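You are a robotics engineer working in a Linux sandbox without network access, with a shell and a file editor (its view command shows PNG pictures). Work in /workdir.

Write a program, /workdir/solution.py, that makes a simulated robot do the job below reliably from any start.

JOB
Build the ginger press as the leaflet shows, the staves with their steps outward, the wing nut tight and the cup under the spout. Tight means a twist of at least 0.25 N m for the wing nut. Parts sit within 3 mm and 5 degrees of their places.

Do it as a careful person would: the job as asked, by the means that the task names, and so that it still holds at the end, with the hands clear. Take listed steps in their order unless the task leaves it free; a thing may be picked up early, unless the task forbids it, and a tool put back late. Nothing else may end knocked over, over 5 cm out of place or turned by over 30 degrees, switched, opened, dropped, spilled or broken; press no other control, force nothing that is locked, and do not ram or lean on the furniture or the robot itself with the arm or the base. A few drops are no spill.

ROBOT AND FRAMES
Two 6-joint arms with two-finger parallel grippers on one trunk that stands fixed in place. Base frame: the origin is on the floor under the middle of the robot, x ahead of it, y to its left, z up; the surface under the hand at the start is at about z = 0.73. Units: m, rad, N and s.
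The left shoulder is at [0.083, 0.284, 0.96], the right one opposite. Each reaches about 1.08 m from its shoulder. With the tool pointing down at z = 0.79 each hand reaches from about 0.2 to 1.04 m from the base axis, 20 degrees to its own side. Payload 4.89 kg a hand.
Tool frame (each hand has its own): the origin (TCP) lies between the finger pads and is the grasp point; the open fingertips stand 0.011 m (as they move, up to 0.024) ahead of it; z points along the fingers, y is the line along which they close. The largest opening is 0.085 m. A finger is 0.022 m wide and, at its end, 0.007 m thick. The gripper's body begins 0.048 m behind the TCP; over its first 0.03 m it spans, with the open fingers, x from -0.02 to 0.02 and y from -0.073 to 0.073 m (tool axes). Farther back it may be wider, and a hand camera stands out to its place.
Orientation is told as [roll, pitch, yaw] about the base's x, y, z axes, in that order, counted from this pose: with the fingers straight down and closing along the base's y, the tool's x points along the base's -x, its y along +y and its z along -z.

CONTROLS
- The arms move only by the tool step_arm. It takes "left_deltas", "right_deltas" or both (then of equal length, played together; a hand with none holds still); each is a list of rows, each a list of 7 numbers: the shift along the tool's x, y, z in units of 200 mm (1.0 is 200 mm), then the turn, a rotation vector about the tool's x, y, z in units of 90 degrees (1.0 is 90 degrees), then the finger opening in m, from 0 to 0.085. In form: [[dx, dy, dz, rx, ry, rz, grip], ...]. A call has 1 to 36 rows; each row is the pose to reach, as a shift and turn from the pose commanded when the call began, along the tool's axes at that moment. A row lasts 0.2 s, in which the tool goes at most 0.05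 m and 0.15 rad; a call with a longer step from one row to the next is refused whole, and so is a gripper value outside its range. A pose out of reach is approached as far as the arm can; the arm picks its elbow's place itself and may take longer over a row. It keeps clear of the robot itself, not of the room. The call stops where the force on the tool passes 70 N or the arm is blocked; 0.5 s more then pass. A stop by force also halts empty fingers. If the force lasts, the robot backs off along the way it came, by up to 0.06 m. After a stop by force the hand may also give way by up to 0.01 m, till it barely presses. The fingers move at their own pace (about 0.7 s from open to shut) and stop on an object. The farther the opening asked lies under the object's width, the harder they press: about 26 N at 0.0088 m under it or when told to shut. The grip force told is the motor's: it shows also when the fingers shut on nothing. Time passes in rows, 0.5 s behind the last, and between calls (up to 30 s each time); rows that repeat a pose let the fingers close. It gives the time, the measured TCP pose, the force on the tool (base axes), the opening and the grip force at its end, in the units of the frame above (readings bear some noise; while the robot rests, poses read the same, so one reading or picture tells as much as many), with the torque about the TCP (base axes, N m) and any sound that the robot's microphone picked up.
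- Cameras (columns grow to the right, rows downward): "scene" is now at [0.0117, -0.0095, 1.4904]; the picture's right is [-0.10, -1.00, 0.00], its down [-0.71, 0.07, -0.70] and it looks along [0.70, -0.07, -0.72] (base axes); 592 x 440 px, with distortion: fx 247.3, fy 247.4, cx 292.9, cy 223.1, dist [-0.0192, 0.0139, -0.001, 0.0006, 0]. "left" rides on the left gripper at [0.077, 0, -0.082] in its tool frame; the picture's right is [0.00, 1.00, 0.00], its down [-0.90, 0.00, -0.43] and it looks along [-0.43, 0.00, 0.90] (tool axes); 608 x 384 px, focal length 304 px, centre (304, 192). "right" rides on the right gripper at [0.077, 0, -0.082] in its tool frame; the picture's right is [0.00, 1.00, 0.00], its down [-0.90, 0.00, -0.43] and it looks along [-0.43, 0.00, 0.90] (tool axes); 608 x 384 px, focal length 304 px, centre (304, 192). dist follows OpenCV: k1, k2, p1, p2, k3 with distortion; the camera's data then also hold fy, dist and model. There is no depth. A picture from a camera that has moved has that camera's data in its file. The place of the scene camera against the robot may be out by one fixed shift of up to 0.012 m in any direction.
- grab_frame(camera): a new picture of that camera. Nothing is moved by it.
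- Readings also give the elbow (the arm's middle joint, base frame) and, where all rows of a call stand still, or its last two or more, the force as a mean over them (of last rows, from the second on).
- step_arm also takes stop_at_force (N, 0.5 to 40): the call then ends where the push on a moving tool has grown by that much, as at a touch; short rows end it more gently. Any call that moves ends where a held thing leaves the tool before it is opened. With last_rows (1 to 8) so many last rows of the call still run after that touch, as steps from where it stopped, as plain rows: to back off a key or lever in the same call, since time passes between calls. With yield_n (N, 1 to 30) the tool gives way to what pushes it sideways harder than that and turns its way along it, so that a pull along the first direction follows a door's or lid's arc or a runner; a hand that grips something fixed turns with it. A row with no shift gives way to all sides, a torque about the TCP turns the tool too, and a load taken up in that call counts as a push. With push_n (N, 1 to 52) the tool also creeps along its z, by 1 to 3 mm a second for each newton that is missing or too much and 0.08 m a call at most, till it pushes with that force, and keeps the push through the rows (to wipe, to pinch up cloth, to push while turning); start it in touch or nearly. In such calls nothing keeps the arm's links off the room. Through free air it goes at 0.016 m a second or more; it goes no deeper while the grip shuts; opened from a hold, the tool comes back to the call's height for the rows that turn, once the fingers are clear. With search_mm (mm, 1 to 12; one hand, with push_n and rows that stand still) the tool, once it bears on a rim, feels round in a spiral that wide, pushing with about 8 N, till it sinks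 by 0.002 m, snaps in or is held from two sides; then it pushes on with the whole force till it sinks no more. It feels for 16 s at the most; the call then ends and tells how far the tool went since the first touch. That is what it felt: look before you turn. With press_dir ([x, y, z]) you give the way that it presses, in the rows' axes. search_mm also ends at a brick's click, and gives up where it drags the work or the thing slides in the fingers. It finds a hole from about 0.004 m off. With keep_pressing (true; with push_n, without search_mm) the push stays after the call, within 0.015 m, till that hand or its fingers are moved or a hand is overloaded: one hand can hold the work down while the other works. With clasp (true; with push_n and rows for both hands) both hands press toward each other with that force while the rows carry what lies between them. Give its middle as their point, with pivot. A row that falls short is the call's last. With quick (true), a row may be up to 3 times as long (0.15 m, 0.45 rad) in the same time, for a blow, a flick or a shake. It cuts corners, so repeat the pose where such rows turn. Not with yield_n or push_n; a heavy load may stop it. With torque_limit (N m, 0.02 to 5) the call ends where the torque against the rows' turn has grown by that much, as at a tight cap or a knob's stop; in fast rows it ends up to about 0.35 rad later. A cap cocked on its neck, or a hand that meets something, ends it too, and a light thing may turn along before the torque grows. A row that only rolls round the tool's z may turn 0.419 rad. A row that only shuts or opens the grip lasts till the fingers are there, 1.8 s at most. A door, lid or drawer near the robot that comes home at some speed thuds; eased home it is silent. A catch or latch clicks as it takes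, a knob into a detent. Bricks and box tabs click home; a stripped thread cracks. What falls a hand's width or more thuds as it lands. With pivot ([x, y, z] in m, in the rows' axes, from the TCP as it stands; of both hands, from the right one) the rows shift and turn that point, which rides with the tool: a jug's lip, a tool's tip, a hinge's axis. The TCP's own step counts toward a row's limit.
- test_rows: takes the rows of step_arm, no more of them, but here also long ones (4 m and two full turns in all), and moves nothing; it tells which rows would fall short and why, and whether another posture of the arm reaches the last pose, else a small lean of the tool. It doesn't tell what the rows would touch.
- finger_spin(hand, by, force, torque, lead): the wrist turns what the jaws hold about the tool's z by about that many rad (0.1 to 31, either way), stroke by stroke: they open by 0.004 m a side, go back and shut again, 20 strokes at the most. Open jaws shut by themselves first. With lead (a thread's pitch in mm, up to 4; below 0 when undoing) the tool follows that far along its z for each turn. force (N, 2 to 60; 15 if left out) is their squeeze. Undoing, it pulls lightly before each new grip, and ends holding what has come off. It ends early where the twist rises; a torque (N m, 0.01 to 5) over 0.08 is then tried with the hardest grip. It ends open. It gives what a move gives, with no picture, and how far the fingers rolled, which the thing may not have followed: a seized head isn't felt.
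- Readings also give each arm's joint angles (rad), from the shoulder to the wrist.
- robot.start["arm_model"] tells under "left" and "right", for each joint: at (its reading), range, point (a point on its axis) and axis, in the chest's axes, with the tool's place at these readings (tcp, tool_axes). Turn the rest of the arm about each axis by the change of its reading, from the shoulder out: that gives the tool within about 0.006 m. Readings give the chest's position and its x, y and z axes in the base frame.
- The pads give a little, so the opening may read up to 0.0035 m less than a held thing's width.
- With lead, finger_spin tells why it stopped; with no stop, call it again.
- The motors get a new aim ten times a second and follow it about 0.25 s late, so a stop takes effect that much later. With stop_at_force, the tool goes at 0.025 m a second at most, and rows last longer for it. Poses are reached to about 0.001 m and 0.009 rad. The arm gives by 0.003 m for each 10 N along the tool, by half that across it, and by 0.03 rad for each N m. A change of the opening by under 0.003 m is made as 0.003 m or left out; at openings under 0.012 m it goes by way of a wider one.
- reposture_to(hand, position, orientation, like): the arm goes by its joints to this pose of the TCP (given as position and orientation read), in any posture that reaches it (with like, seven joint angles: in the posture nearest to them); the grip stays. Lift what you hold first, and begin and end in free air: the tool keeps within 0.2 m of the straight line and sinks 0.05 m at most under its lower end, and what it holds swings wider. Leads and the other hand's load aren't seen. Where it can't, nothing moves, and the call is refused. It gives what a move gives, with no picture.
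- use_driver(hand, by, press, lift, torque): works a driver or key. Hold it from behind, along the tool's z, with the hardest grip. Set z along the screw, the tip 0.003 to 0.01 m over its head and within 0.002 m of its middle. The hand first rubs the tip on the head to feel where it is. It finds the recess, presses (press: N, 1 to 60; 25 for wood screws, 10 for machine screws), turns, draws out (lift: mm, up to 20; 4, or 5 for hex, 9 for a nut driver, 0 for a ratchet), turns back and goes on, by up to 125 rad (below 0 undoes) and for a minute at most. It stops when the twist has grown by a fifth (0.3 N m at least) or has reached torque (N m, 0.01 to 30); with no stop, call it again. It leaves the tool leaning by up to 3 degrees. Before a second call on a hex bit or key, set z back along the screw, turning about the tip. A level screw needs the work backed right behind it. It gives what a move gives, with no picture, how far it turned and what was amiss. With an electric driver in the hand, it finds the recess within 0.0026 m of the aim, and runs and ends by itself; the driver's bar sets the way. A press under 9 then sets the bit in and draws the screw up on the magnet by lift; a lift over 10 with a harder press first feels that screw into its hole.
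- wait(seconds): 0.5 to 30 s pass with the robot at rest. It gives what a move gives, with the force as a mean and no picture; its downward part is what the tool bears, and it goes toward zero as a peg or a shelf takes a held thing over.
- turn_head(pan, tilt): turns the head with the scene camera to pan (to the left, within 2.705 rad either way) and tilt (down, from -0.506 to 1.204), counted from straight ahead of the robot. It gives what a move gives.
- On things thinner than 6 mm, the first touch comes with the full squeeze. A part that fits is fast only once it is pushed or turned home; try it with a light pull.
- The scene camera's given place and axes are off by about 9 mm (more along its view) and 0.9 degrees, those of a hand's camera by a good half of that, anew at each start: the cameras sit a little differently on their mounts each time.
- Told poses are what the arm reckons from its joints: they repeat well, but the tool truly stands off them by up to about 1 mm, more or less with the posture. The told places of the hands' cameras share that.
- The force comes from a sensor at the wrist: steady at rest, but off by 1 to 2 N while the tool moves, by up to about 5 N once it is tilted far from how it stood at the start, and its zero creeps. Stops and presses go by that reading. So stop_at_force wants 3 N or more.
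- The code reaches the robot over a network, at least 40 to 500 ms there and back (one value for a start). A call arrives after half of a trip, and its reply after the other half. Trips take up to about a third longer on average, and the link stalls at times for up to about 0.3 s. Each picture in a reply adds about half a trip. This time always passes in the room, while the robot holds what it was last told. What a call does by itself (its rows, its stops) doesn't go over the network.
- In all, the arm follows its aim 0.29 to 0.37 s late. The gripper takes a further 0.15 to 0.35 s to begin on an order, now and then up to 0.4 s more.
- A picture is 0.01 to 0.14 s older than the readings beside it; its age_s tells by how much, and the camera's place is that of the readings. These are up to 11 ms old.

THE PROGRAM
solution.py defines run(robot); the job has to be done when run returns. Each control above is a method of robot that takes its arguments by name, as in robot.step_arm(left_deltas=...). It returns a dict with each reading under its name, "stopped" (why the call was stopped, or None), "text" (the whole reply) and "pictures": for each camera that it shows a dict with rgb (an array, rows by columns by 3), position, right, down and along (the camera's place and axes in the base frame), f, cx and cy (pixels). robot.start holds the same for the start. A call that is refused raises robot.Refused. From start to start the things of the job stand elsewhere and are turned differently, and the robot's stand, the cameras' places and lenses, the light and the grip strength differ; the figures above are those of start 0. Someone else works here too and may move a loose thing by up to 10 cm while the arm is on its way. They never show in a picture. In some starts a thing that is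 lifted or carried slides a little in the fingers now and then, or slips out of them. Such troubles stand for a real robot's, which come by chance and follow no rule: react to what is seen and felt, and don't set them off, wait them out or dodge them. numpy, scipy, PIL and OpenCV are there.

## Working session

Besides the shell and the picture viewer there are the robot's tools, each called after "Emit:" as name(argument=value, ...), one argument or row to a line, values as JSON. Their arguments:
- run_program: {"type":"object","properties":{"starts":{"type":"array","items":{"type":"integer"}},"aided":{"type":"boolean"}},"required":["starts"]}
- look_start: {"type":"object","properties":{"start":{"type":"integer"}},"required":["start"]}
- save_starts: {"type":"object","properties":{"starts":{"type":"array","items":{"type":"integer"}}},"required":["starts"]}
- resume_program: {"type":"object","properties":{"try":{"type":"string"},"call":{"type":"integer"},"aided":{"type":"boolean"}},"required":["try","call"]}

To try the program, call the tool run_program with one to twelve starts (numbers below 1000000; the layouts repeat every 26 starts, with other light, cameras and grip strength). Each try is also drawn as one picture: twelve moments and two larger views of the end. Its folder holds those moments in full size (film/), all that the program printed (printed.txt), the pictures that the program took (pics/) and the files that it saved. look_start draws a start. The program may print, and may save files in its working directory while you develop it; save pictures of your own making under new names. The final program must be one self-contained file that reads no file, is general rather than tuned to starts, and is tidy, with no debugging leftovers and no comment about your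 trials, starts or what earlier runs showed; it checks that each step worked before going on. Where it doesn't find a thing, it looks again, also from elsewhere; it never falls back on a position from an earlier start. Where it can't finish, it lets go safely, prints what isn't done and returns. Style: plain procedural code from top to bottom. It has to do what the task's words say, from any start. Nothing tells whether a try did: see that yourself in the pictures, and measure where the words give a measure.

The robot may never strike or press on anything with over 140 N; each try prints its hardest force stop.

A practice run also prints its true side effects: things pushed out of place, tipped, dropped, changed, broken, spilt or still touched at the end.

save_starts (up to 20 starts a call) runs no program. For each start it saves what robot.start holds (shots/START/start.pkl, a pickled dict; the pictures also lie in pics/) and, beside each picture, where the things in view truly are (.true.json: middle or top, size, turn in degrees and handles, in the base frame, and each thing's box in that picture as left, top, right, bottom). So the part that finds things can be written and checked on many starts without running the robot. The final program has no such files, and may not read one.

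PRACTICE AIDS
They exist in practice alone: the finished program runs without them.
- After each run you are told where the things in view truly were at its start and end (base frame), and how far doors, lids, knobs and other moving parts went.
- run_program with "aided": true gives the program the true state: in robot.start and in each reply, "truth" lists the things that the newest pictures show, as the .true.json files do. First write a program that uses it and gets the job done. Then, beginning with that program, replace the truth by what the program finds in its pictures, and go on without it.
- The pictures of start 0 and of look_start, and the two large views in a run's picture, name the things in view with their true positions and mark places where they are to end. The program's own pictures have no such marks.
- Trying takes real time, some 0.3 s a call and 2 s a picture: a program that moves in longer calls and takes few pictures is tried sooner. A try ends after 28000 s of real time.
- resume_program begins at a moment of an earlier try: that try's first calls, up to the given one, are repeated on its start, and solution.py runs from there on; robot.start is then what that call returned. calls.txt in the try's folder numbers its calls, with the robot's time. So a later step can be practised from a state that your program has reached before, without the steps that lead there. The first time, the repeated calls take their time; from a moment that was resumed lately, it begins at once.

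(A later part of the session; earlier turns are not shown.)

```bash
cd /workdir; cat src/p7_plan.py src/p4_move.py
```

```text
# ---------------------------------------------------------------- planning

HOVER, SHUT = 0.05, 0.003
LEAST_CLEARANCE, AMPLE_CLEARANCE = 0.0012, 0.006


def variants(name, pose):
    """All poses in which the part looks as it does at this one."""
    turns = KINDS[name]["turns"]
    return np.array([pose @ flat(0, 0, 0, 2 * np.pi * k / turns) for k in range(turns)])


def seat(name, pose, way, entry=0.0, drops=(0.0015,), push=4.0, on_press=True):
    """A place for a part.

    way: offsets from it that lead there, the first in free air. entry: the height over it at which the part
    enters a narrow opening. drops: heights over it from which the part may be let go. push: the force to enter with.
    """
    return dict(name=name, poses=variants(name, pose), way=[np.array(offset, float) for offset in way], entry=entry,
                drops=drops, push=push, on_press=on_press)


def press_seats(press):
    """The parts' places, in the leaflet's order."""
    def stacked(name, z):
        return seat(name, press @ flat(0, 0, z, 90 * DEG), [UP * (SPINDLE_TOP - z + 0.008)], SPINDLE_TOP - z, (0.0015, 0.006))

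    seats = [stacked("puck", 0.0), stacked("puck", 0.02)]
    seats += [seat("stave", press @ slot_pose(number) @ flat(0, 0, -SLOT_DEPTH), [UP * 0.088], SLOT_DEPTH,
                   (0.0015, 0.006, 0.0085, 0.0105), 9.0) for number in (9, 0, 8, 1, 2, 7, 3, 6, 4, 5)]
    seats += [seat("wide hoop", press @ flat(0, 0, 0, 90 * DEG), [UP * 0.122, UP * 0.074], 0.044, (0.002, 0.005)),
              seat("narrow hoop", press @ flat(0, 0, 0.044, 90 * DEG), [UP * 0.078, UP * 0.03], 0.02)]
    seats += [stacked("plate", 0.04), stacked("block", 0.068), stacked("washer", 0.0843)]
    nut = seat("wing nut", press @ flat(0, 0, NUT_START), [UP * 0.012], SPINDLE_TOP - NUT_START, (-0.001,))
    seats += [dict(nut, poses=np.array([press @ flat(0, 0, NUT_START, yaw) for yaw in np.arange(0, 360, 10) * DEG]))]
    out = -0.05 * press[:3, 1]
    return seats + [seat("cup", press @ frame(CUP_REST), [out + UP * 0.05, out + UP * 0.007, UP * 0.007], 0.004)]


@lru_cache(maxsize=None)
def holds(name):
    """All ways to hold a part: the tool's poses in the part's frame, the widths between the pads and the costs."""
    rows = []
    for point, axis, width, cost in KINDS[name]["grips"]:
        for sign in (1,) if KINDS[name]["turns"] == ROUND and not axis[2] else (1, -1):
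            closing, ahead = sign * np.array(axis, float), np.array([0, 1.0, 0]) if axis[2] else -UP
            square = frame(point)
            square[:3, :3] = np.c_[np.cross(closing, ahead), closing, ahead]
            for angle in np.arange(0, 360, 15) * DEG:
                for aside in (0, 0.006, -0.006):
                    grasp = square @ frame(turn=(0, angle, 0)) @ frame((aside, 0, 0.004 - fingertip(width)))
                    behind_fingers = carry(inverse(grasp), KINDS[name]["model"]["middle"])[0] < -0.045
                    rows.append((grasp, width, cost + 100 * abs(aside) + 1.0 * behind_fingers))
    return [np.array(column) for column in zip(*rows)]


def awkwardness(job, hand, tools, widths, way):
    """The cost of each tool pose for this hand; infinite where it, or the way to it, is out of the question."""
    arms = [posture(hand, tools + frame(offset) - np.eye(4)) for offset in (np.zeros(3), way)]
    spare, roll = np.minimum(*(arm["spare"] for arm in arms)), np.maximum(*(np.abs(arm["roll"]) for arm in arms))
    rise = tools[..., 2, :]
    lean = np.arccos(np.clip(-rise[..., 2], -1, 1))
    lowest = rise[..., 3] + fingertip(widths) * rise[..., 2] - 0.011 * np.abs(rise[..., 0]) - widths / 2 * np.abs(rise[..., 1])
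    possible = ((spare > 0.007) & (spare < 0.5) & (roll < ROLL_LIMIT - 0.15) & (lean < 71 * DEG)
                & (np.abs(rise[..., 1]) < 0.65) & (lowest > job["table z"] + LEAST_CLEARANCE))
    cost = (lean / (40 * DEG)) ** 2 + 25 * np.maximum(0.035 - spare, 0) + 0.1 * roll + 2 * np.abs(rise[..., 1])
    cost += 3.0 * (lean > 62 * DEG)
    return np.where(possible, cost, np.inf)


def sweep(tool, opening, offsets, things, least, limit=AMPLE_CLEARANCE):
    """How near the hand comes to the things along these offsets from a pose; it stops looking once under least."""
    for first, last in zip(offsets, offsets[1:] + offsets[-1:]):
        for offset in np.linspace(first, last, int(norm(last - first) / 0.015) + 1, endpoint=False):
            limit = distance(hand_at(shifted(tool, offset), opening), things, limit)
            if limit < least:
                return limit
    return limit


def tightness(clearance):
    return 0.003 / clearance - 0.003 / AMPLE_CLEARANCE if clearance >= LEAST_CLEARANCE else np.inf


def openings(width):
    """Openings that let a part of this width in or out, each with its cost."""
    return [(float(np.clip(width + more, 0.0125, FULL_OPENING)), cost) for more, cost in ((0.018, 0), (0.011, 0.15), (0.006, 0.4))]


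def is_on_press(job, item):
    points = carry(inverse(job["press"]) @ item["pose"], item["model"]["points"])
    return bool(((np.hypot(*points[:, :2].T) < DISC_RADIUS) & (points[:, 2] > 0)).any())


def way_up(job, item):
    """The lift that frees the part from where it lies: on the press, to over the spindle."""
    lowest = carry(item["pose"], item["model"]["points"])[:, 2].min() - job["press"][2, 3]
    return UP * max(HOVER, is_on_press(job, item) * (SPINDLE_TOP + 0.008 - lowest))


def check_take(job, hand, item, tool, width):
    """The cost for the nearness of other things when the part is taken at this tool pose, and the opening to come with."""
    things, way, best = room(job, item), [np.zeros(3), way_up(job, item)], (np.inf, None)
    closed = sweep(tool, width, way[:1], things, LEAST_CLEARANCE)
    if closed < LEAST_CLEARANCE or sweep(tool, width + 0.004, way[:1], [item], 0.0002, 0.0002) < 0.0002:
        return best
    for opening, cost in openings(width)[:2] if arm_is_clear(hand, tool, things) else ():
        if cost + tightness(closed) < best[0] and sweep(tool, opening, way, [item], 0.002, 0.002) >= 0.002:
            best = min(best, (cost + tightness(sweep(tool, opening, way, things, LEAST_CLEARANCE, closed)), opening),
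                       key=lambda entry: entry[0])
    return best


def check_put(job, hand, item, place, goal, tool, width):
    """The cost for the nearness of other things when the part is put at goal; the height and the opening to let go with."""
    things, best = room(job, item), (np.inf, None)
    for drop in place["drops"]:
        way = [UP * drop] + place["way"][::-1]
        closed = sweep(tool, width, way[:1], things, LEAST_CLEARANCE)
        for opening, cost in openings(width):
            cost += 40 * drop
            if cost + tightness(closed) < best[0]:
                cost += tightness(sweep(tool, opening, way, things, LEAST_CLEARANCE, closed))
                if cost < best[0] and sweep(tool, opening, way, [thing(item["model"], goal)], 0.001, 0.001) >= 0.001:
                    best = (cost, (drop, opening))
    return best if best[1] and arm_is_clear(hand, tool, things) else (np.inf, None)


def cheapest(costs, tables, check, patience=2500):
    """The cheapest column with one row from each table. An entry's cost grows by what check tells, once it is looked at.

    Gives the total, the column and each table's row with check's details; None if nothing is possible.
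    """
    details, totals = {}, costs + sum(table.min(0) for table in tables)
    for _ in range(patience):
        column = int(totals.argmin())
        if np.isinf(totals[column]):
            break
        entries = [(number, int(table[:, column].argmin()), column) for number, table in enumerate(tables)]
        unchecked = [entry for entry in entries if entry not in details]
        if not unchecked:
            return totals[column], column, [(entry[1], details[entry]) for entry in entries]
        number, row, _ = unchecked[0]
        more, details[number, row, column] = check(number, row, column)
        tables[number][row, column] += more
        totals[column] = costs[column] + sum(table[:, column].min() for table in tables)
    return None


def plan(job, item, places, hand=None):
    """The best way for one hand to bring the part to one of the places; None if there is none.

    With a hand given, it is the way for the part as that hand holds it now. The more tries a step has taken, the more
    chance has a say in the grip.
    """
    if hand is None:
        grasps, widths, costs = holds(item["name"])
        hands, chance = list(HANDS), np.clip(0.7 * (job["tries"] - 3), 0, 3)
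        costs = np.tile(costs, 2) + np.repeat(job["dice"].uniform(0, chance, len(costs) // 3), 6)
    else:
        grasps, widths, costs = inverse(item["in hand"])[None], np.array([item["width"]]), np.zeros(1)
        hands = [hand]
    goals = [(place, pose) for place in places for pose in place["poses"]]
    starts = variants(item["name"], item["pose"])
    tools = [np.array([pose for _, pose in goals])[:, None] @ grasps] + ([starts[:, None] @ grasps] if hand is None else [])
    tables = [np.hstack([awkwardness(job, side, poses, widths, way) for side in hands])
              for poses, way in zip(tools, (places[0]["way"][0], way_up(job, item)))]
    tables[0] += np.array([[place.get("cost", 0.0)] for place, _ in goals])

    def check(table, row, column):
        side, hold = hands[column // len(grasps)], column % len(grasps)
        if table == 0:
            return check_put(job, side, item, *goals[row], tools[0][row, hold], widths[hold])
        return check_take(job, side, item, tools[1][row, hold], widths[hold])

    found = cheapest(costs, tables, check)
    if found is None:
        return None
    cost, column, ((row, (drop, release)), *taking) = found
    hold = column % len(grasps)
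    step = dict(item=item, cost=cost, hand=hands[column // len(grasps)], place=goals[row][0], goal=goals[row][1],
                drop=drop, release=release)
    for row, opening in taking:
        step.update(start=starts[row], grasp=grasps[hold], width=widths[hold], opening=opening)
    return step


def handy_spots(job, item):
    """A few spots near both hands where the table is bare and there is room round the part, the handiest first."""
    spots = job["bare spots"]
    points = np.vstack([carry(other["pose"], other["model"]["points"][::5]) for other in standing(job)])
    free = np.array([np.hypot(*(points - spot)[:, :2].T).min() for spot in spots]) - item["model"]["radius"]
    far = np.max([np.linalg.norm(spots - shoulder(hand), axis=1) for hand in HANDS], axis=0)
    costs = (5 * np.maximum(far - 0.85, 0) + 25 * np.maximum(0.05 - free, 0)
             + 14 * np.maximum(0.14 - inland(job, spots[:, 0]), 0))
    chosen = []
    for k in np.argsort(costs):
        if free[k] > 0.015 and len(chosen) < 6 and all(norm(spots[k] - spot) > 0.07 for spot, _ in chosen):
            chosen.append((spots[k], costs[k]))
    return chosen


def table_seats(job, item, rest, heading):
    """Places on the table for the part to lie in this way; upright, those turned toward the heading are the better.

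    Their costs vary a little by chance, so that a place which led nowhere isn't chosen over and over.
    """
    upright, places = rest[2, 2] > 0.99, []
    period = 2 * np.pi / (KINDS[item["name"]]["turns"] if upright else 1)
    for spot, cost in handy_spots(job, item):
        for yaw in np.arange(0, period - 0.01, 30 * DEG):
            extra = upright * 0.4 * abs(wrap(yaw, period)) + job["dice"].uniform(0, 0.5)
            places.append(dict(seat(item["name"], flat(*spot, heading + yaw) @ rest, [UP * 0.04], drops=(0.0,), on_press=False),
                               cost=cost + extra))
    return places


def set_down(job, item, heading, hand=None):
    """A plan that puts the part on the table, as nearly upright as can be; None if there is none."""
    sort = KINDS[item["name"]]
    for rest in sorted(sort["rests"] + sort["tipped"], key=tilt_of):
        places = table_seats(job, item, rest, heading)
        step = plan(job, item, places, hand) if places else None
        if step is not None:
            return dict(step, topples=any(rest is pose for pose in sort["tipped"]))
    return None


def next_plan(job, place):
    """The plan that brings a part to the place or, where one grip won't do, to a better place on the table.

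    A stave that is out of the rack goes before those in it, and must do so if it lies on the press; one that leans
    goes before the one it leans on.
    """
    loose = sorted((item for item in parts_in(job, "loose") if item["name"] == place["name"]),
                   key=lambda item: norm(item["pose"][:2, 3] - job["press"][:2, 3]))
    free, racked = [item for item in loose if "hole" not in item], [item for item in loose if "hole" in item]
    if any(is_on_press(job, item) for item in free):
        racked = []
    ready = [item for item in free if tilt_of(item["pose"]) < 1.0]
    for items, direct in ((ready, True), (free, False), (racked[:3], True), (racked[3:], True), (racked, False)):
        steps = [plan(job, item, [place]) if direct else set_down(job, item, yaw_of(place["poses"][0])) for item in items]
        if any(steps):
            return min(filter(None, steps), key=lambda step: step["cost"] - 10 * direct * tilt_of(step["item"]["pose"]))
    return None


def roomy_pushes(job, item):
    """Level pushes along which the part would slide freely and stay on the table, those that win most room first."""
    things, points = standing(job, item), carry(item["pose"], item["model"]["points"][::8])
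    clutter = np.vstack([carry(other["pose"], other["model"]["points"][::3]) for other in things])
    clutter = clutter[clutter[:, 2] > job["table z"] + 0.004, :2]
    pushes, from_edge = [], inland(job, points[:, 0].min())
    for angle in np.arange(0, 360, 15) * DEG:
        for length in (0.015, 0.03, 0.045, 0.06, 0.075):
            push = length * level(angle)
            moved = thing(item["model"], shifted(item["pose"], push + 0.002 * UP))
            if from_edge + push[0] < min(from_edge - 0.002, 0.06) or distance(moved, things, 0.0) < -0.001:
                break
            free = np.linalg.norm((points + push)[:, None, :2] - clutter, axis=2).min(1)
            pushes.append((np.minimum(free, 0.05).mean() - 0.1 * length + job["dice"].uniform(0, 0.003), push))
    return [push for _, push in sorted(pushes, key=lambda entry: -entry[0]) if norm(push) > 0.02]


def tips_behind(item, push):
    """Points just behind the part, at the level of its underside, from which a fingertip would push it this way."""
    ahead, side, middle = unit(push), unit(np.cross(UP, push)), middle_of(item)
    points = carry(item["pose"], item["model"]["points"]) - middle
    for aside in (0, 0.6 * (points @ side).max(), 0.6 * (points @ side).min()):
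        strip = points[np.abs(points @ side - aside) < 0.012]
        yield middle + aside * side + ((strip @ ahead).min() - 0.016) * ahead + strip[:, 2].min() * UP


def plan_shove(job, item):
    """A hand and its poses to come down behind the part, push it into the open and go up; None if there is no way."""
    things, lift, pushes = standing(job, item), way_up(job, item), roomy_pushes(job, item)[:30]
    angles = np.mgrid[0:61:15, 0:360:30].reshape(2, -1).T * DEG
    for least, push in product((0.008, 0.002), pushes):
        way = [lift, np.zeros(3), push + 0.008 * unit(push), push + lift]
        for tip, (lean, turn), hand in product(tips_behind(item, push), angles, HANDS):
            tool = leaning(tip + UP * (0.003 + 0.011 * np.sin(lean)), np.arctan2(push[1], push[0]) + turn, lean)
            poses = np.array([shifted(tool @ frame((0, 0, -fingertip(SHUT))), offset) for offset in way])
            if (reachable(hand, poses, 0.008).all() and sweep(poses[1], SHUT, way[1::-1], [item], 0.001, 0.001) >= 0.001
                    and sweep(poses[1], SHUT, way[1:] + way[:2], things, least, least) >= least
                    and distance(hand_at(poses[1], SHUT), [job["fixtures"]["table"]], 0.002) >= 0.002
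                    and all(arm_is_clear(hand, pose, room(job, item)) for pose in poses)):
                return hand, poses
    return None


# ---------------------------------------------------------------- moving

class Setback(Exception):
    """A step went wrong in a way that a fresh look and another try may put right."""


class Unfinished(Exception):
    """The job can't be finished."""


def note(job, reply):
    """Takes the readings of a reply over."""
    job["reply"] = reply
    for hand in HANDS:
        pose = frame(reply[hand + "_position"] + job["offset"][hand])
        pose[:3, :3] = Rotation.from_euler("xyz", reply[hand + "_orientation"]).as_matrix() @ POINTING_DOWN
        job["tool"][hand] = pose
        job["width"][hand] = reply[hand + "_grip_width"]
        lag = difference(pose, job["aim"].get(hand, pose))
        if hand not in job["aim"] or norm(lag[:3]) > 0.0025 or norm(lag[3:]) > 0.02:
            job["aim"][hand] = pose
    return reply


def check_loads(job):
    """Raises a setback if a part has slipped out of a hand."""
    for hand, item in job["load"].items():
        shut = job["width"][hand] < job["grip"][hand] + 0.0015
        if item is not None and ("left the tool" in (job["reply"]["stopped"] or "") or shut):
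            job["load"][hand] = None
            item.update(state="lost", pose=job["tool"][hand] @ item["in hand"])
            raise Setback("the %s slipped out of the %s hand" % (item["name"], hand))


def play(job, hand, poses, **options):
    """Sends the poses as rows, in as few calls as it may. Returns why the arm stopped early, if it did."""
    poses = list(poses)
    while poses:
        start, rows = inverse(job["aim"][hand]), []
        for pose in poses[:36]:
            step = difference(start @ pose, np.eye(4))
            if rows and norm(step[3:]) > 2.7:
                break
            rows.append([*(step[:3] / 0.2), *(step[3:] / (np.pi / 2)), job["grip"][hand]])
        reply = job["robot"].step_arm(**{hand + "_deltas": rows}, **options)
        job["aim"][hand], poses = poses[len(rows) - 1], poses[len(rows):]
        note(job, reply)
        if reply["stopped"]:
            job["aim"][hand] = job["tool"][hand]
        check_loads(job)
        if reply["stopped"]:
            return reply["stopped"]
    return None


def move(job, hand, goal, stride=0.02, swing=0.08, **options):
    """A straight move, at most stride metres and swing radians a row."""
    return play(job, hand, between(hand, job["aim"][hand], goal, stride, swing), **options)


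def back_out(job, hand):
    """Draws the hand back from a narrow place along the way that it came."""
    while job["way out"][hand]:
        stopped = move(job, hand, job["way out"][hand][-1], stride=0.01)
        job["way out"][hand].pop()
        if stopped:
            raise Setback(stopped)


def set_grip(job, hand, opening):
    job["grip"][hand] = float(np.clip(opening, 0, FULL_OPENING))
    play(job, hand, [job["aim"][hand]] * 2)
    for _ in range(3):
        before = job["width"][hand]
        note(job, job["robot"].wait(seconds=0.5))
        if abs(job["width"][hand] - before) < 0.0004:
            break
    return job["width"][hand]


def force_on(job, hand):
    return np.array(note(job, job["robot"].wait(seconds=0.5))[hand + "_mean force"])


def room(job, *without):
    """All known things that stand or lie somewhere, but for the given ones."""
    things = list(job["fixtures"].values()) + [part for part in job["parts"] if part["state"] not in ("lost", "held")]
    return [item for item in things if not any(item is other for other in without)]


def arm_is_clear(hand, pose, things, margin=0.006):
    centres, radii = arm_balls(hand, pose)
    for item in things:
        near = np.linalg.norm(centres - middle_of(item), axis=1) < radii + margin + item["model"]["radius"]
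        if near.any():
            local = carry(inverse(item["pose"]), centres[near])
            if (gap(item["model"]["solids"], local) < radii[near] + margin).any():
                return False
    return True


def arms_are_apart(hand, pose, opening, other_pose, other_opening, margin=0.03):
    own, other = hand_at(pose, opening), hand_at(other_pose, other_opening)
    (centres, radii), (other_centres, other_radii) = arm_balls(hand, pose), arm_balls(OTHER[hand], other_pose)
    if (np.linalg.norm(centres[:, None] - other_centres, axis=2) < radii[:, None] + other_radii + margin + 0.01).any():
        return False
    return (distance(own, [other], margin) >= margin and arm_is_clear(hand, pose, [other], margin)
            and arm_is_clear(OTHER[hand], other_pose, [own], margin))


def headroom(job, hand, pose, things, limit):
    """How far the hand and its load stay from the things at this pose, up to limit."""
    load = job["load"][hand]
    limit = distance(hand_at(pose, job["width"][hand]), things, limit)
    if load is not None:
        return distance(thing(load["model"], pose @ load["in hand"]), things, limit)
    if abs(job["grip"][hand] - job["width"][hand]) > 0.002:
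        return distance(hand_at(pose, job["grip"][hand]), things, limit)
    return limit


def raised(hand, pose, z):
    """The pose lifted to the height z, and drawn toward the shoulder as far as the reach demands."""
    pose = shifted(pose, UP * max(0, z - pose[2, 3]))
    for _ in range(20):
        if posture(hand, pose)["spare"] < 0.012:
            pose = shifted(pose, -0.01 * posture(hand, pose)["ahead"])
    return pose


def waypoint_choices(hand, start, goal):
    """Lists of waypoints between two poses, the shortest first."""
    top = max(start[2, 3], goal[2, 3])
    yield []
    yield [raised(hand, start, start[2, 3] + 0.055)]
    for z in (top, top + 0.04, top + 0.09, top + 0.16):
        yield from ([raised(hand, start, z)], [raised(hand, goal, z)], [raised(hand, start, z), raised(hand, goal, z)])
    drawn_back = [pose @ frame((0, 0, -0.05)) for pose in (start, goal)]
    for z in (0, top + 0.06, top + 0.14):
        middle = [raised(hand, pose, z) for pose in drawn_back]
        yield from ([middle[0]], [middle[1]], [drawn_back[0], *middle, drawn_back[1]])
    for z in (top + 0.05, top + 0.15):
        for x, y, yaw in ((0.66, 0.27, 0), (0.66, 0.27, 90), (0.66, 0.27, -90), (0.8, 0.48, 0), (0.55, 0.0, 0)):
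            near = leaning((x, y * HANDS[hand], z), yaw * DEG)
            yield from ([near], [raised(hand, start, z), near, raised(hand, goal, z)])


def inland(job, x):
    """How far this x lies behind the table's front edge."""
    return x - job["press"][0, 3] + job["room in front"]


def underside(pose, item):
    """The height of the held part's lowest point when the tool is at this pose."""
    return carry(pose @ item["in hand"], item["model"]["points"][::4])[:, 2].min()


def low_waypoints(start, goal, item):
    """Lists of waypoints on which the held part stays low, comes up beside the goal and reaches it from there."""
    for lift, aside in product((0, 0.04), (0, 0.06)):
        first = shifted(start, UP * lift)
        rise = min(underside(first, item) - underside(goal, item), lift)
        for radius, angle, bend, higher in product((0.09, 0.13, 0.17), range(0, 360, 30), (0, 70, -70), (0, 0.02)):
            beside = shifted(goal, radius * level(angle * DEG) + UP * rise)
            above = shifted(goal, 0.5 * radius * level((angle + bend) * DEG) + UP * max(rise, higher))
            yield [first, shifted(first, (aside, 0, 0)), beside, above]


def drop_risk(job, stops, item):
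    """What it would cost to lose the part on the way through these poses: most from high up near the table's edge."""
    spots = np.array([(inland(job, pose[0, 3]), pose[1, 3], underside(pose, item) - job["table z"]) for pose in stops])
    behind_edge, _, height = np.linspace(spots[:-1], spots[1:], 7).T
    chance = np.exp(-np.maximum(behind_edge, 0) / (0.03 + 0.35 * np.abs(height))) + 0.5 * height
    return chance.mean(1) @ np.linalg.norm(np.diff(spots, axis=0), axis=1)


def find_route(job, hand, goal):
    """The rows of a free way to goal, with as wide a berth as can be had; None if there is none."""
    start, other, things, load = job["aim"][hand], OTHER[hand], room(job), job["load"][hand]
    ends = [(pose[:3, 3], headroom(job, hand, pose, things, 0.03)) for pose in (start, goal)]
    routes = [[start, *waypoints, goal] for waypoints in waypoint_choices(hand, start, goal)]
    if load is not None:
        routes += [[start, *waypoints, goal] for waypoints in low_waypoints(start, goal, load)]
        routes.sort(key=lambda stops: drop_risk(job, stops, load))

    def apart(pose, berth):
        return arms_are_apart(hand, pose, job["width"][hand], job["tool"][other], job["width"][other], berth + 0.008)

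    def free(pose, berth):
        need = min([berth] + [min(0.7 * spare, spare - 0.001) + 6 * berth * norm(pose[:3, 3] - at) for at, spare in ends])
        return (headroom(job, hand, pose, things, need) >= need and arm_is_clear(hand, pose, things, 0.0)
                and apart(pose, berth))

    for berth in (0.02, 0.007):
        known = {}
        for stops in routes if apart(goal, berth) else ():
            legs = {first.tobytes() + last.tobytes(): (first, last)
                    for first, last in zip(stops, stops[1:]) if norm(difference(first, last)) > 1e-6}
            for key, leg in legs.items():
                if key not in known and all(known.get(each, True) for each in legs):
                    poses = between(hand, *leg, 0.012, 0.06)
                    known[key] = (reachable(hand, np.array(poses), 0.001).all()
                                  and all(free(pose, berth) for pose in poses[::-5] + poses))
            if all(known.get(key) for key in legs):
                return [pose for leg in legs.values() for pose in between(hand, *leg, 0.035, 0.13) + [leg[1]]]
    return None


def parked(hand):
    return leaning((0.56, 0.5 * HANDS[hand], 1.02), 0.0)


def try_going(job, hand, goal):
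    """Takes the hand to goal through free air. Tells whether there was a way."""
    rows = find_route(job, hand, goal)
    stopped = rows and play(job, hand, rows)
    if stopped:
        raise Setback(stopped)
    return rows is not None


def go(job, hand, goal):
    """Takes the hand to goal through free air, after parking the other hand, or both, if need be."""
    for to_park in ([], [OTHER[hand]], [hand, OTHER[hand]]):
        for side in to_park:
            try_going(job, side, parked(side))
        if try_going(job, hand, goal):
            return
    raise Setback("no free way for the %s hand" % hand)


def make_room(job, hand, poses, opening):
    """Parks the other hand if it is near any of these poses of this hand."""
    other = OTHER[hand]
    if not all(arms_are_apart(hand, pose, opening, job["tool"][other], job["width"][other], 0.022) for pose in poses):
        go(job, other, parked(other))
```

```bash
cd /workdir; cat src/p8a_handle.py src/p9_run.py
```

```text
# ---------------------------------------------------------------- taking and putting

SQUEEZE = {"puck": 0.007, "cup": 0.005}
IN_HAND = (0.003, 0.0007, 0.003, 0.02, 0.1, 0.02)
SLIDES = [frame((x, 0, z), (0, turn * DEG, 0)) for turn in (0, 12, -12)
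          for x, z in ((0, 0), (0, 0.005), (0, -0.005), (0.005, 0), (-0.005, 0), (0, 0.01))]
SEATED = (0.002, 0.002, 0.003, 0.03, 0.03, 0.05)
FEELERS = [radius * level(2 * np.pi * k / count) for radius, count in ((0, 1), (0.0012, 4), (0.0024, 6)) for k in range(count)]


def settle(job, hand, goal, point):
    """Moves to goal and trims the aim until this point of the tool truly stands where it should."""
    aim = goal
    for _ in range(3):
        stopped = move(job, hand, aim, stride=0.012, swing=0.06)
        if stopped:
            raise Setback(stopped)
        off = carry(goal, point) - carry(job["tool"][hand], point)
        if np.abs(off[:2]).max() < 0.0006:
            break
        aim = shifted(aim, 0.8 * off)
    return aim


def last_look(job, hand, item):
    """The part's pose in a new picture from just above, and how sure that is. A racked stave goes by the whole rack."""
    view = take_view(job, hand)
    if "hole" not in item:
        return judge([view], item["name"], item, standing(job, item))
    rack = thing(rack_with([other["hole"] for other in job["parts"] if "hole" in other]), job["fixtures"]["rack"]["pose"])
    rack, share = fit_pose([view], rack, beside_rack(job), (0.003, 0.003, 0.0003, 0.003, 0.003, 0.03), reaches=(4, 2.5, 1.5))
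    say("  rack", round(share, 2), (difference(rack["pose"], job["fixtures"]["rack"]["pose"])[[0, 1, 2, 5]] * (1000, 1000, 1000, 1 / DEG)).round(1))
    if share < 0.3:
        return item["pose"], 0.0
    set_rack(job, rack["pose"])
    return judge([view], "stave", item, standing(job, item), RACKED, reaches=(2.5, 1.5))


def miss(item, what):
    """Notes that the part isn't as it was thought to be, so that it is looked for anew."""
    item.update(state="lost", misses=item.get("misses", 0) + 1)
    if item["misses"] > 1:
        item.pop("hole", None)
    raise Setback(what % item["name"])


def take(job, step):
    """Picks the part up, after a last look at it from just above."""
    hand, item, tool = step["hand"], step["item"], step["start"] @ step["grasp"]
    own_turn, lift = inverse(item["pose"]) @ step["start"], way_up(job, item)
    make_room(job, hand, [tool, shifted(tool, lift)], step["opening"])
    job["grip"][hand] = step["opening"]
    go(job, hand, shifted(tool, lift))
    pose, sureness = last_look(job, hand, item)
    moved = difference(pose @ own_turn @ step["grasp"], tool)
    say("  seen", item["name"], round(sureness, 2), (moved[:3] * 1000).round(1), (moved[3:] / DEG).round(1))
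    if sureness < 0.4:
        miss(item, "the %s isn't where it was")
    item["pose"], tool = pose @ own_turn, nudged(tool, moved)
    if norm(moved[:3]) > 0.004 or norm(moved[3:]) > 12 * DEG:
        raise Setback("the %s has shifted" % item["name"])
    job["way out"][hand] = [shifted(tool, lift)]
    aim = settle(job, hand, shifted(tool, lift - UP * 0.02), np.zeros(3))
    stopped = move(job, hand, shifted(aim, UP * 0.02 - lift), stride=0.004, stop_at_force=7)
    if stopped and job["tool"][hand][2, 3] > tool[2, 3] + 0.002:
        miss(item, "the fingers met something over the %s")
    width = set_grip(job, hand, step["width"] - SQUEEZE.get(item["name"], 0.012))
    say("  grip", round(step["width"] * 1000, 1), round(width * 1000, 1), job["reply"][hand + "_gripper_force"], job["reply"][hand + "_ft_force"], (difference(job["tool"][hand], tool)[:3] * 1000).round(1))
    if not -0.004 < width - step["width"] < 0.0025:
        set_grip(job, hand, step["opening"])
        miss(item, "the fingers didn't close on the %s as they should")
    item.pop("hole", None)
    item.update({"state": "held", "in hand": inverse(step["grasp"]), "width": step["width"]})
    job["load"][hand] = item
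    back_out(job, hand)


def shove(job, item):
    """Pushes a part that lies too near to other things into the open, with the shut fingers."""
    found = plan_shove(job, item)
    say("  shove", found and (found[0], found[1][1][:3, 3].round(3).tolist(), (found[1][2] - found[1][1])[:2, 3].round(3).tolist()))
    if found is not None:
        hand, (above, behind, beyond, clear) = found
        make_room(job, hand, found[1], SHUT)
        set_grip(job, hand, SHUT)
        go(job, hand, above)
        job["way out"][hand] = [above]
        move(job, hand, behind, stride=0.004, stop_at_force=4)
        if job["tool"][hand][2, 3] < behind[2, 3] + 0.003:
            beyond = shifted(beyond, UP * max(0.0, job["aim"][hand][2, 3] - behind[2, 3]))
            stopped = move(job, hand, beyond, stride=0.003, stop_at_force=6)
            job["way out"][hand] = [above, behind] if stopped else [clear]
            item["pose"] = shifted(item["pose"], job["tool"][hand][:3, 3] - behind[:3, 3])
    miss(item, "there was no room to take the %s")


def post_observer(job, hand, target, tools):
    """Brings the other hand's camera to where it sees the target from another side than this hand's does at tools[0]."""
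    other, opening = OTHER[hand], job["width"][hand] + 0.02
    own_view = unit(carry(tools[0], CAMERA_AT) - target)
    job["grip"][other] = FULL_OPENING

    def suits(pose):
        eye = carry(pose, CAMERA_AT)
        return (norm(target - eye) < 0.34 and unit(target - eye) @ pose[:3, :3] @ CAMERA_ALONG > 0.96
                and abs(unit(eye - target) @ own_view) < 0.8 and unit(eye - target)[2] < 0.8
                and np.isinf(first_hit([hand_at(tools[0], job["width"][hand])], eye, (target - eye)[None], 0.004)[0])
                and all(arms_are_apart(other, pose, FULL_OPENING, tool, min(opening, FULL_OPENING)) for tool in tools))

    if suits(job["aim"][other]) and job["width"][other] > 0.08:
        return
    pose = viewpoint(job, other, target, bearing(other, target) - 22 * DEG * HANDS[other], 55 * DEG, 0.0, 0.23, suits)
    if pose is None or not try_going(job, other, pose):
        say("  no observer")
        try_going(job, other, parked(other))


def anchored(job, view, things):
    """The view with its camera shifted a little, so that the disc and the spindle show where they stand."""
    press, shift = job["press"], np.zeros(3)
    covers = [item for item in things if "name" in item]
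    open_rims = np.ones(len(DISC_EDGES), bool)
    for item in covers:
        open_rims &= gap(item["model"]["solids"], carry(inverse(item["pose"]) @ press, DISC_EDGES[:, :3])) > 0.002
    for reach in (3, 2):
        moved = dict(view, camera=shifted(view["camera"], shift))
        *disc, weights = match_disc(moved, press, reach, covers + [job["fixtures"]["spindle"]])
        points, targets, normals, weights = (np.concatenate(pair) for pair in zip(
            (*disc, weights * open_rims), match_edges(moved, job["fixtures"]["spindle"], reach, covers)))
        shift = solve(lambda x: dot(project(view, carry(press, points) - x) - targets, normals), weights, [0.0007] * 3, shift, 0.5)
    say("    anchor", view["hand"], (shift * 1000).round(1), round(weights.sum()))
    return dict(view, camera=shifted(view["camera"], shift))


def views_of(job, item, hands, on_press):
    """New pictures from those of the hands that have the part in view."""
    views = []
    for hand in hands:
        tool = job["tool"][hand]
        if unit(middle_of(item) - carry(tool, CAMERA_AT)) @ tool[:3, :3] @ CAMERA_ALONG > 0.75:
            view = take_view(job, hand)
            views.append(anchored(job, view, standing(job, item) + [item]) if on_press else view)
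    return views


def measure_load(job, hand, on_press):
    """Finds out from pictures how the part lies in the hand, where it may have slid. Tells whether it was made out."""
    item, tool = job["load"][hand], job["tool"][hand]
    item["pose"] = tool @ item["in hand"]
    views, things = views_of(job, item, HANDS if on_press else [hand], on_press), standing(job)
    if not views:
        return False
    pads = tool @ frame((0, 0, fingertip(item["width"]) - 0.007))
    fits = [judge(views, item["name"], item, things, IN_HAND, axes=pads, reaches=(3, 2.5, 1.5))]
    for slide in SLIDES if fits[0][1] < 0.68 else SLIDES[:1]:
        guess = dict(item, pose=pads @ slide @ inverse(pads) @ item["pose"])
        fits.append(judge(views, item["name"], guess, things, IN_HAND, axes=pads @ slide))
    pose, sureness = max(fits, key=lambda fit: fit[1] + 0.03 * (fit is fits[0]))
    change = difference(inverse(pads) @ pose @ inverse(item["pose"]) @ pads, np.eye(4))
    say("  in hand", len(views), round(fits[0][1], 2), round(sureness, 2), (change[:3] * 1000).round(1), (change[3:] / DEG).round(1), "foot", (difference(pose, item["pose"])[:3] * 1000).round(1), "w", round(job["width"][hand] * 1000, 1))
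    if sureness > 0.35:
        item.update({"pose": pose, "in hand": inverse(tool) @ pose})
    return sureness > 0.35


def line_up(job, step, offset):
    """Holds the part at this offset from its goal, going by pictures of it."""
    hand, item, on_press = step["hand"], step["item"], step["place"]["on_press"]
    for _ in range(4):
        if not measure_load(job, hand, on_press) and on_press:
            raise Setback("the %s wasn't made out in the hand" % item["name"])
        off = difference(shifted(step["goal"], offset), item["pose"])
        small = norm(off[:3]) < 0.003 and norm(off[3:]) < 2.5 * DEG
        if not small:
            tool = tool_for(job, step, np.zeros(3))
            details = check_put(job, hand, item, step["place"], step["goal"], tool, item["width"])[1]
            if details is None or not reachable(hand, np.array([tool, tool_for(job, step, offset)])).all():
                if not on_press and norm(off[3:]) < 6 * DEG:
                    return
                raise Setback("the %s has slid too far in the hand" % item["name"])
            step["drop"], step["release"] = details
            make_room(job, hand, [tool, tool_for(job, step, offset)], job["width"][hand])
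        move(job, hand, tool_for(job, step, offset), stride=0.01, swing=0.05)
        if small:
            return
    raise Setback("the %s doesn't keep still in the hand" % item["name"])


def tool_for(job, step, offset):
    return shifted(step["goal"], offset) @ inverse(step["item"]["in hand"])


def height_over_goal(job, step):
    return (job["tool"][step["hand"]] @ step["item"]["in hand"])[2, 3] - step["goal"][2, 3]


def insert(job, step):
    """Lowers the part into its place; where it bears on the rim of the opening, it tries a little to each side."""
    hand, drop, entry, push = step["hand"], step["drop"], step["place"]["entry"], step["place"]["push"]
    foot = step["item"]["in hand"][:3, 3]
    if height_over_goal(job, step) > entry + 0.012:
        stopped = move(job, hand, tool_for(job, step, UP * (entry + 0.007)), stride=0.005, stop_at_force=5)
        if stopped:
            raise Setback("the %s met something on its way down" % step["place"]["name"])
    rim = entry - min(0.004, entry / 2)
    for feeler in FEELERS:
        aim = settle(job, hand, tool_for(job, step, UP * (entry + 0.003) + feeler), foot)
        depth = entry + 0.003 - max(drop, entry - 0.007)
        stopped = move(job, hand, shifted(aim, -UP * depth), stride=0.0015, stop_at_force=push)
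        say("  entry", (feeler * 1000).round(1), "off", ((carry(job["tool"][hand], foot) - step["goal"][:3, 3]) * 1000).round(1), bool(stopped), job["reply"][hand + "_ft_force"])
        if not stopped or height_over_goal(job, step) < rim:
            break
        rim = max(rim, height_over_goal(job, step) - 0.0025)
        move(job, hand, aim)
    else:
        raise Setback("the %s doesn't go into its place" % step["place"]["name"])
    rest = height_over_goal(job, step) - drop
    if rest > 0.001:
        stopped = move(job, hand, shifted(job["aim"][hand], -UP * rest), stride=0.004, stop_at_force=push + 2)
        say("  down", round(height_over_goal(job, step) * 1000, 1), bool(stopped), job["reply"][hand + "_ft_force"])
        if stopped and height_over_goal(job, step) > max(step["place"]["drops"]) + 0.003:
            raise Setback("the %s sticks on its way down" % step["place"]["name"])


def lower(job, hand, height):
    """Lowers the hand's load, which hangs at about this height, until it bears on something."""
    for depth, stride in ((height - 0.006, 0.004), (0.012, 0.001)):
        if move(job, hand, shifted(job["aim"][hand], -UP * depth), stride=stride, stop_at_force=4):
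            return


def release(job, hand, opening, **record):
    """Lets go, notes what has become of the part and draws back."""
    job["load"][hand].update(record)
    job["load"][hand] = None
    set_grip(job, hand, opening)
    back_out(job, hand)


def put(job, step):
    """Puts the held part in its place, lets go and draws back."""
    hand, place, item = step["hand"], step["place"], step["item"]
    tools = [tool_for(job, step, offset) for offset in place["way"] + [np.zeros(3)]]
    make_room(job, hand, tools, step["release"])
    go(job, hand, tools[0])
    if place["on_press"]:
        item["goal"] = step["goal"]
        post_observer(job, hand, step["goal"][:3, 3] + place["way"][0], tools)
    for number, offset in enumerate(place["way"]):
        if number and move(job, hand, tool_for(job, step, offset), stride=0.005, stop_at_force=5):
            raise Setback("the %s met something on its way" % item["name"])
        line_up(job, step, offset)
        job["way out"][hand].append(job["aim"][hand])
    if place["on_press"]:
        insert(job, step)
    else:
        lower(job, hand, height_over_goal(job, step))
        say("  lowered", round(height_over_goal(job, step) * 1000, 1))
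    state = "placed" if place["on_press"] else "lost" if step["topples"] else "loose"
    release(job, hand, step["release"], pose=step["goal"], state=state, put_by=hand)


def lay_aside(job, hand):
    """Sets the hand's load on the table: in a way in which it can lie or, failing that, just as it is held."""
    item = job["load"][hand]
    step = set_down(job, item, yaw_of(item["pose"]), hand)
    say("set down", item["name"], step and step["goal"][:3, 3].round(3).tolist())
    if step is not None:
        return put(job, step)
    tool = job["aim"][hand]
    for spot, _ in handy_spots(job, item):
        if try_going(job, hand, shifted(tool, spot + 0.14 * UP - tool[:3, 3])):
            break
    job["way out"][hand] = [job["aim"][hand]]
    lower(job, hand, carry(job["aim"][hand] @ item["in hand"], item["model"]["points"])[:, 2].min() - job["table z"])
    return release(job, hand, item["width"] + 0.018, pose=job["tool"][hand] @ item["in hand"], state="lost")


def sits_at(item, pose, goal):
    """Whether the part at this pose is where the goal puts it, and turned as it should be."""
    off = carry(pose, item["model"]["middle"]) - carry(goal, item["model"]["middle"])
    turns = ROUND if item["name"] == "wing nut" else KINDS[item["name"]]["turns"]
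    turned = turns != ROUND and abs(wrap(yaw_of(pose) - yaw_of(goal), 2 * np.pi / turns)) > 4.5 * DEG
    return norm(off[:2]) < (0.0028 if item["name"] == "cup" else 0.004) and off[2] < 0.003 and tilt_of(pose) < 5 * DEG and not turned


def check_seat(job, item):
    """Makes sure by pictures, if need be from other sides, that the part sits in the place where it was put."""
    views, things, middle, hand = views_of(job, item, HANDS, True), standing(job, item), middle_of(item), item["put_by"]
    for turn in (None, 0, 45 * DEG, -45 * DEG):
        if turn is not None:
            side = viewpoint(job, hand, middle, bearing(hand, middle) + turn, 55 * DEG, 0.0, 0.22)
            if side is None:
                continue
            go(job, hand, side)
            views = views[-1:] + views_of(job, item, [hand], True)
        if not views:
            continue
        fits = [judge(views, item["name"], dict(item, pose=shifted(item["pose"], UP * rise)), things, SEATED)
                for rise in (0, 0.005, 0.01)]
        pose, sureness = max(fits, key=lambda fit: fit[1] + 0.03 * (fit is fits[0]))
        say("  seated", len(views), [round(f[1], 2) for f in fits], ((middle_of(dict(item, pose=pose)) - middle) * 1000).round(1), (difference(pose, item["pose"])[3:] / DEG).round(1))
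        if sureness > 0.43 and sits_at(item, pose, item["pose"]):
            item["state"] = "fitted"
            return
    miss(item, "the %s doesn't sit in its place")


# ---------------------------------------------------------------- the job

def clear_hands(job):
    """Draws both hands back into free air and sets down what one of them still holds."""
    for hand in HANDS:
        if job["load"][hand] is None and job["way out"][hand] and job["reply"][hand + "_gripper_force"] > 5:
            set_grip(job, hand, job["width"][hand] + 0.014)
        back_out(job, hand)
    for hand in HANDS:
        if job["load"][hand] is not None:
            lay_aside(job, hand)


def fill(job, place):
    """Brings a part of the right kind to its place or on its way there, unless one has fallen right into it."""
    loose = [item for item in parts_in(job, "loose") if item["name"] == place["name"]]
    for item in loose:
        if sits_at(item, item["pose"], place["poses"][0]):
            say("already in place", item["name"])
            item["state"] = "fitted"
            return
    step = next_plan(job, place)
    if step is None:
        shove(job, min(loose, key=lambda item: "hole" in item))
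    say(place["name"], "t=%d" % job["reply"]["clock"], "call", job["robot"].n, "press" if step["place"]["on_press"] else ("table", step["goal"][:3, 3].round(3).tolist()), describe(step))
    job["tag"] = place["name"]
    take(job, step)
    put(job, step)


def new_job(robot):
    job = dict(robot=robot, tool={}, width={}, aim={}, fixtures={}, grip=dict.fromkeys(HANDS, FULL_OPENING),
               offset={hand: np.zeros(3) for hand in HANDS}, mount={hand: np.eye(4) for hand in HANDS},
               zoom=dict.fromkeys(HANDS, 1.0), load=dict.fromkeys(HANDS), dice=np.random.default_rng(0))
    job["table z"], job["way out"] = 0.73, {hand: [] for hand in HANDS}
    job["parts"] = [dict(part("stave", None), state="lost", hole=hole) for hole in range(len(RACK_HOLES))]
    job["parts"] += [dict(part(name, None), state="lost") for name in ["puck", *KINDS] if name != "stave"]
    note(job, robot.start)
    return job


def next_step(job):
    """Does the next thing that is to be done. Tells whether the job is finished."""
    clear_hands(job)
    if "bare spots" not in job:
        get_bearings(job)
    for item in parts_in(job, "placed"):
        check_seat(job, item)
    for item in parts_in(job, "fitted"):
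        if item["name"] == "wing nut" and not item.get("tight"):
            job["tag"] = "screw"
            tighten(job, item)
    seats = press_seats(job["press"])[len(parts_in(job, "fitted")):]
    if seats:
        look_for_lost(job)
        fill(job, seats[0])
    return not seats


def build_press(job):
    """Goes through the steps, each with a limited number of tries."""
    tries = {}
    while True:
        done = len(parts_in(job, "fitted"))
        job["tries"] = tries[done] = tries.get(done, 0) + 1
        if job["tries"] > 25:
            raise Unfinished("too many tries at one step")
        try:
            if next_step(job):
                return
        except (Setback, job["robot"].Refused) as setback:
            say("SETBACK", setback)
            print("Trying again:", setback)


def withdraw(job):
    """Empties the hands and parks them clear of the work."""
    for _ in range(3):
        try:
            clear_hands(job)
            for hand in HANDS:
                go(job, hand, parked(hand))
            return
        except (Setback, job["robot"].Refused) as setback:
            print("While drawing the hands back:", setback)


def run(robot):
    job = new_job(robot)
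    try:
        build_press(job)
        say("DONE", job["reply"]["clock"])
        print("The press is built.")
    except Unfinished as reason:
        say("UNFINISHED", reason)
        print("Not finished:", reason)
        print("Not in place:", ", ".join(item["name"] for item in job["parts"] if item["state"] != "fitted") or "nothing")
        if not any(item.get("tight") for item in job["parts"]):
            print("The wing nut isn't tight.")
    withdraw(job)
```

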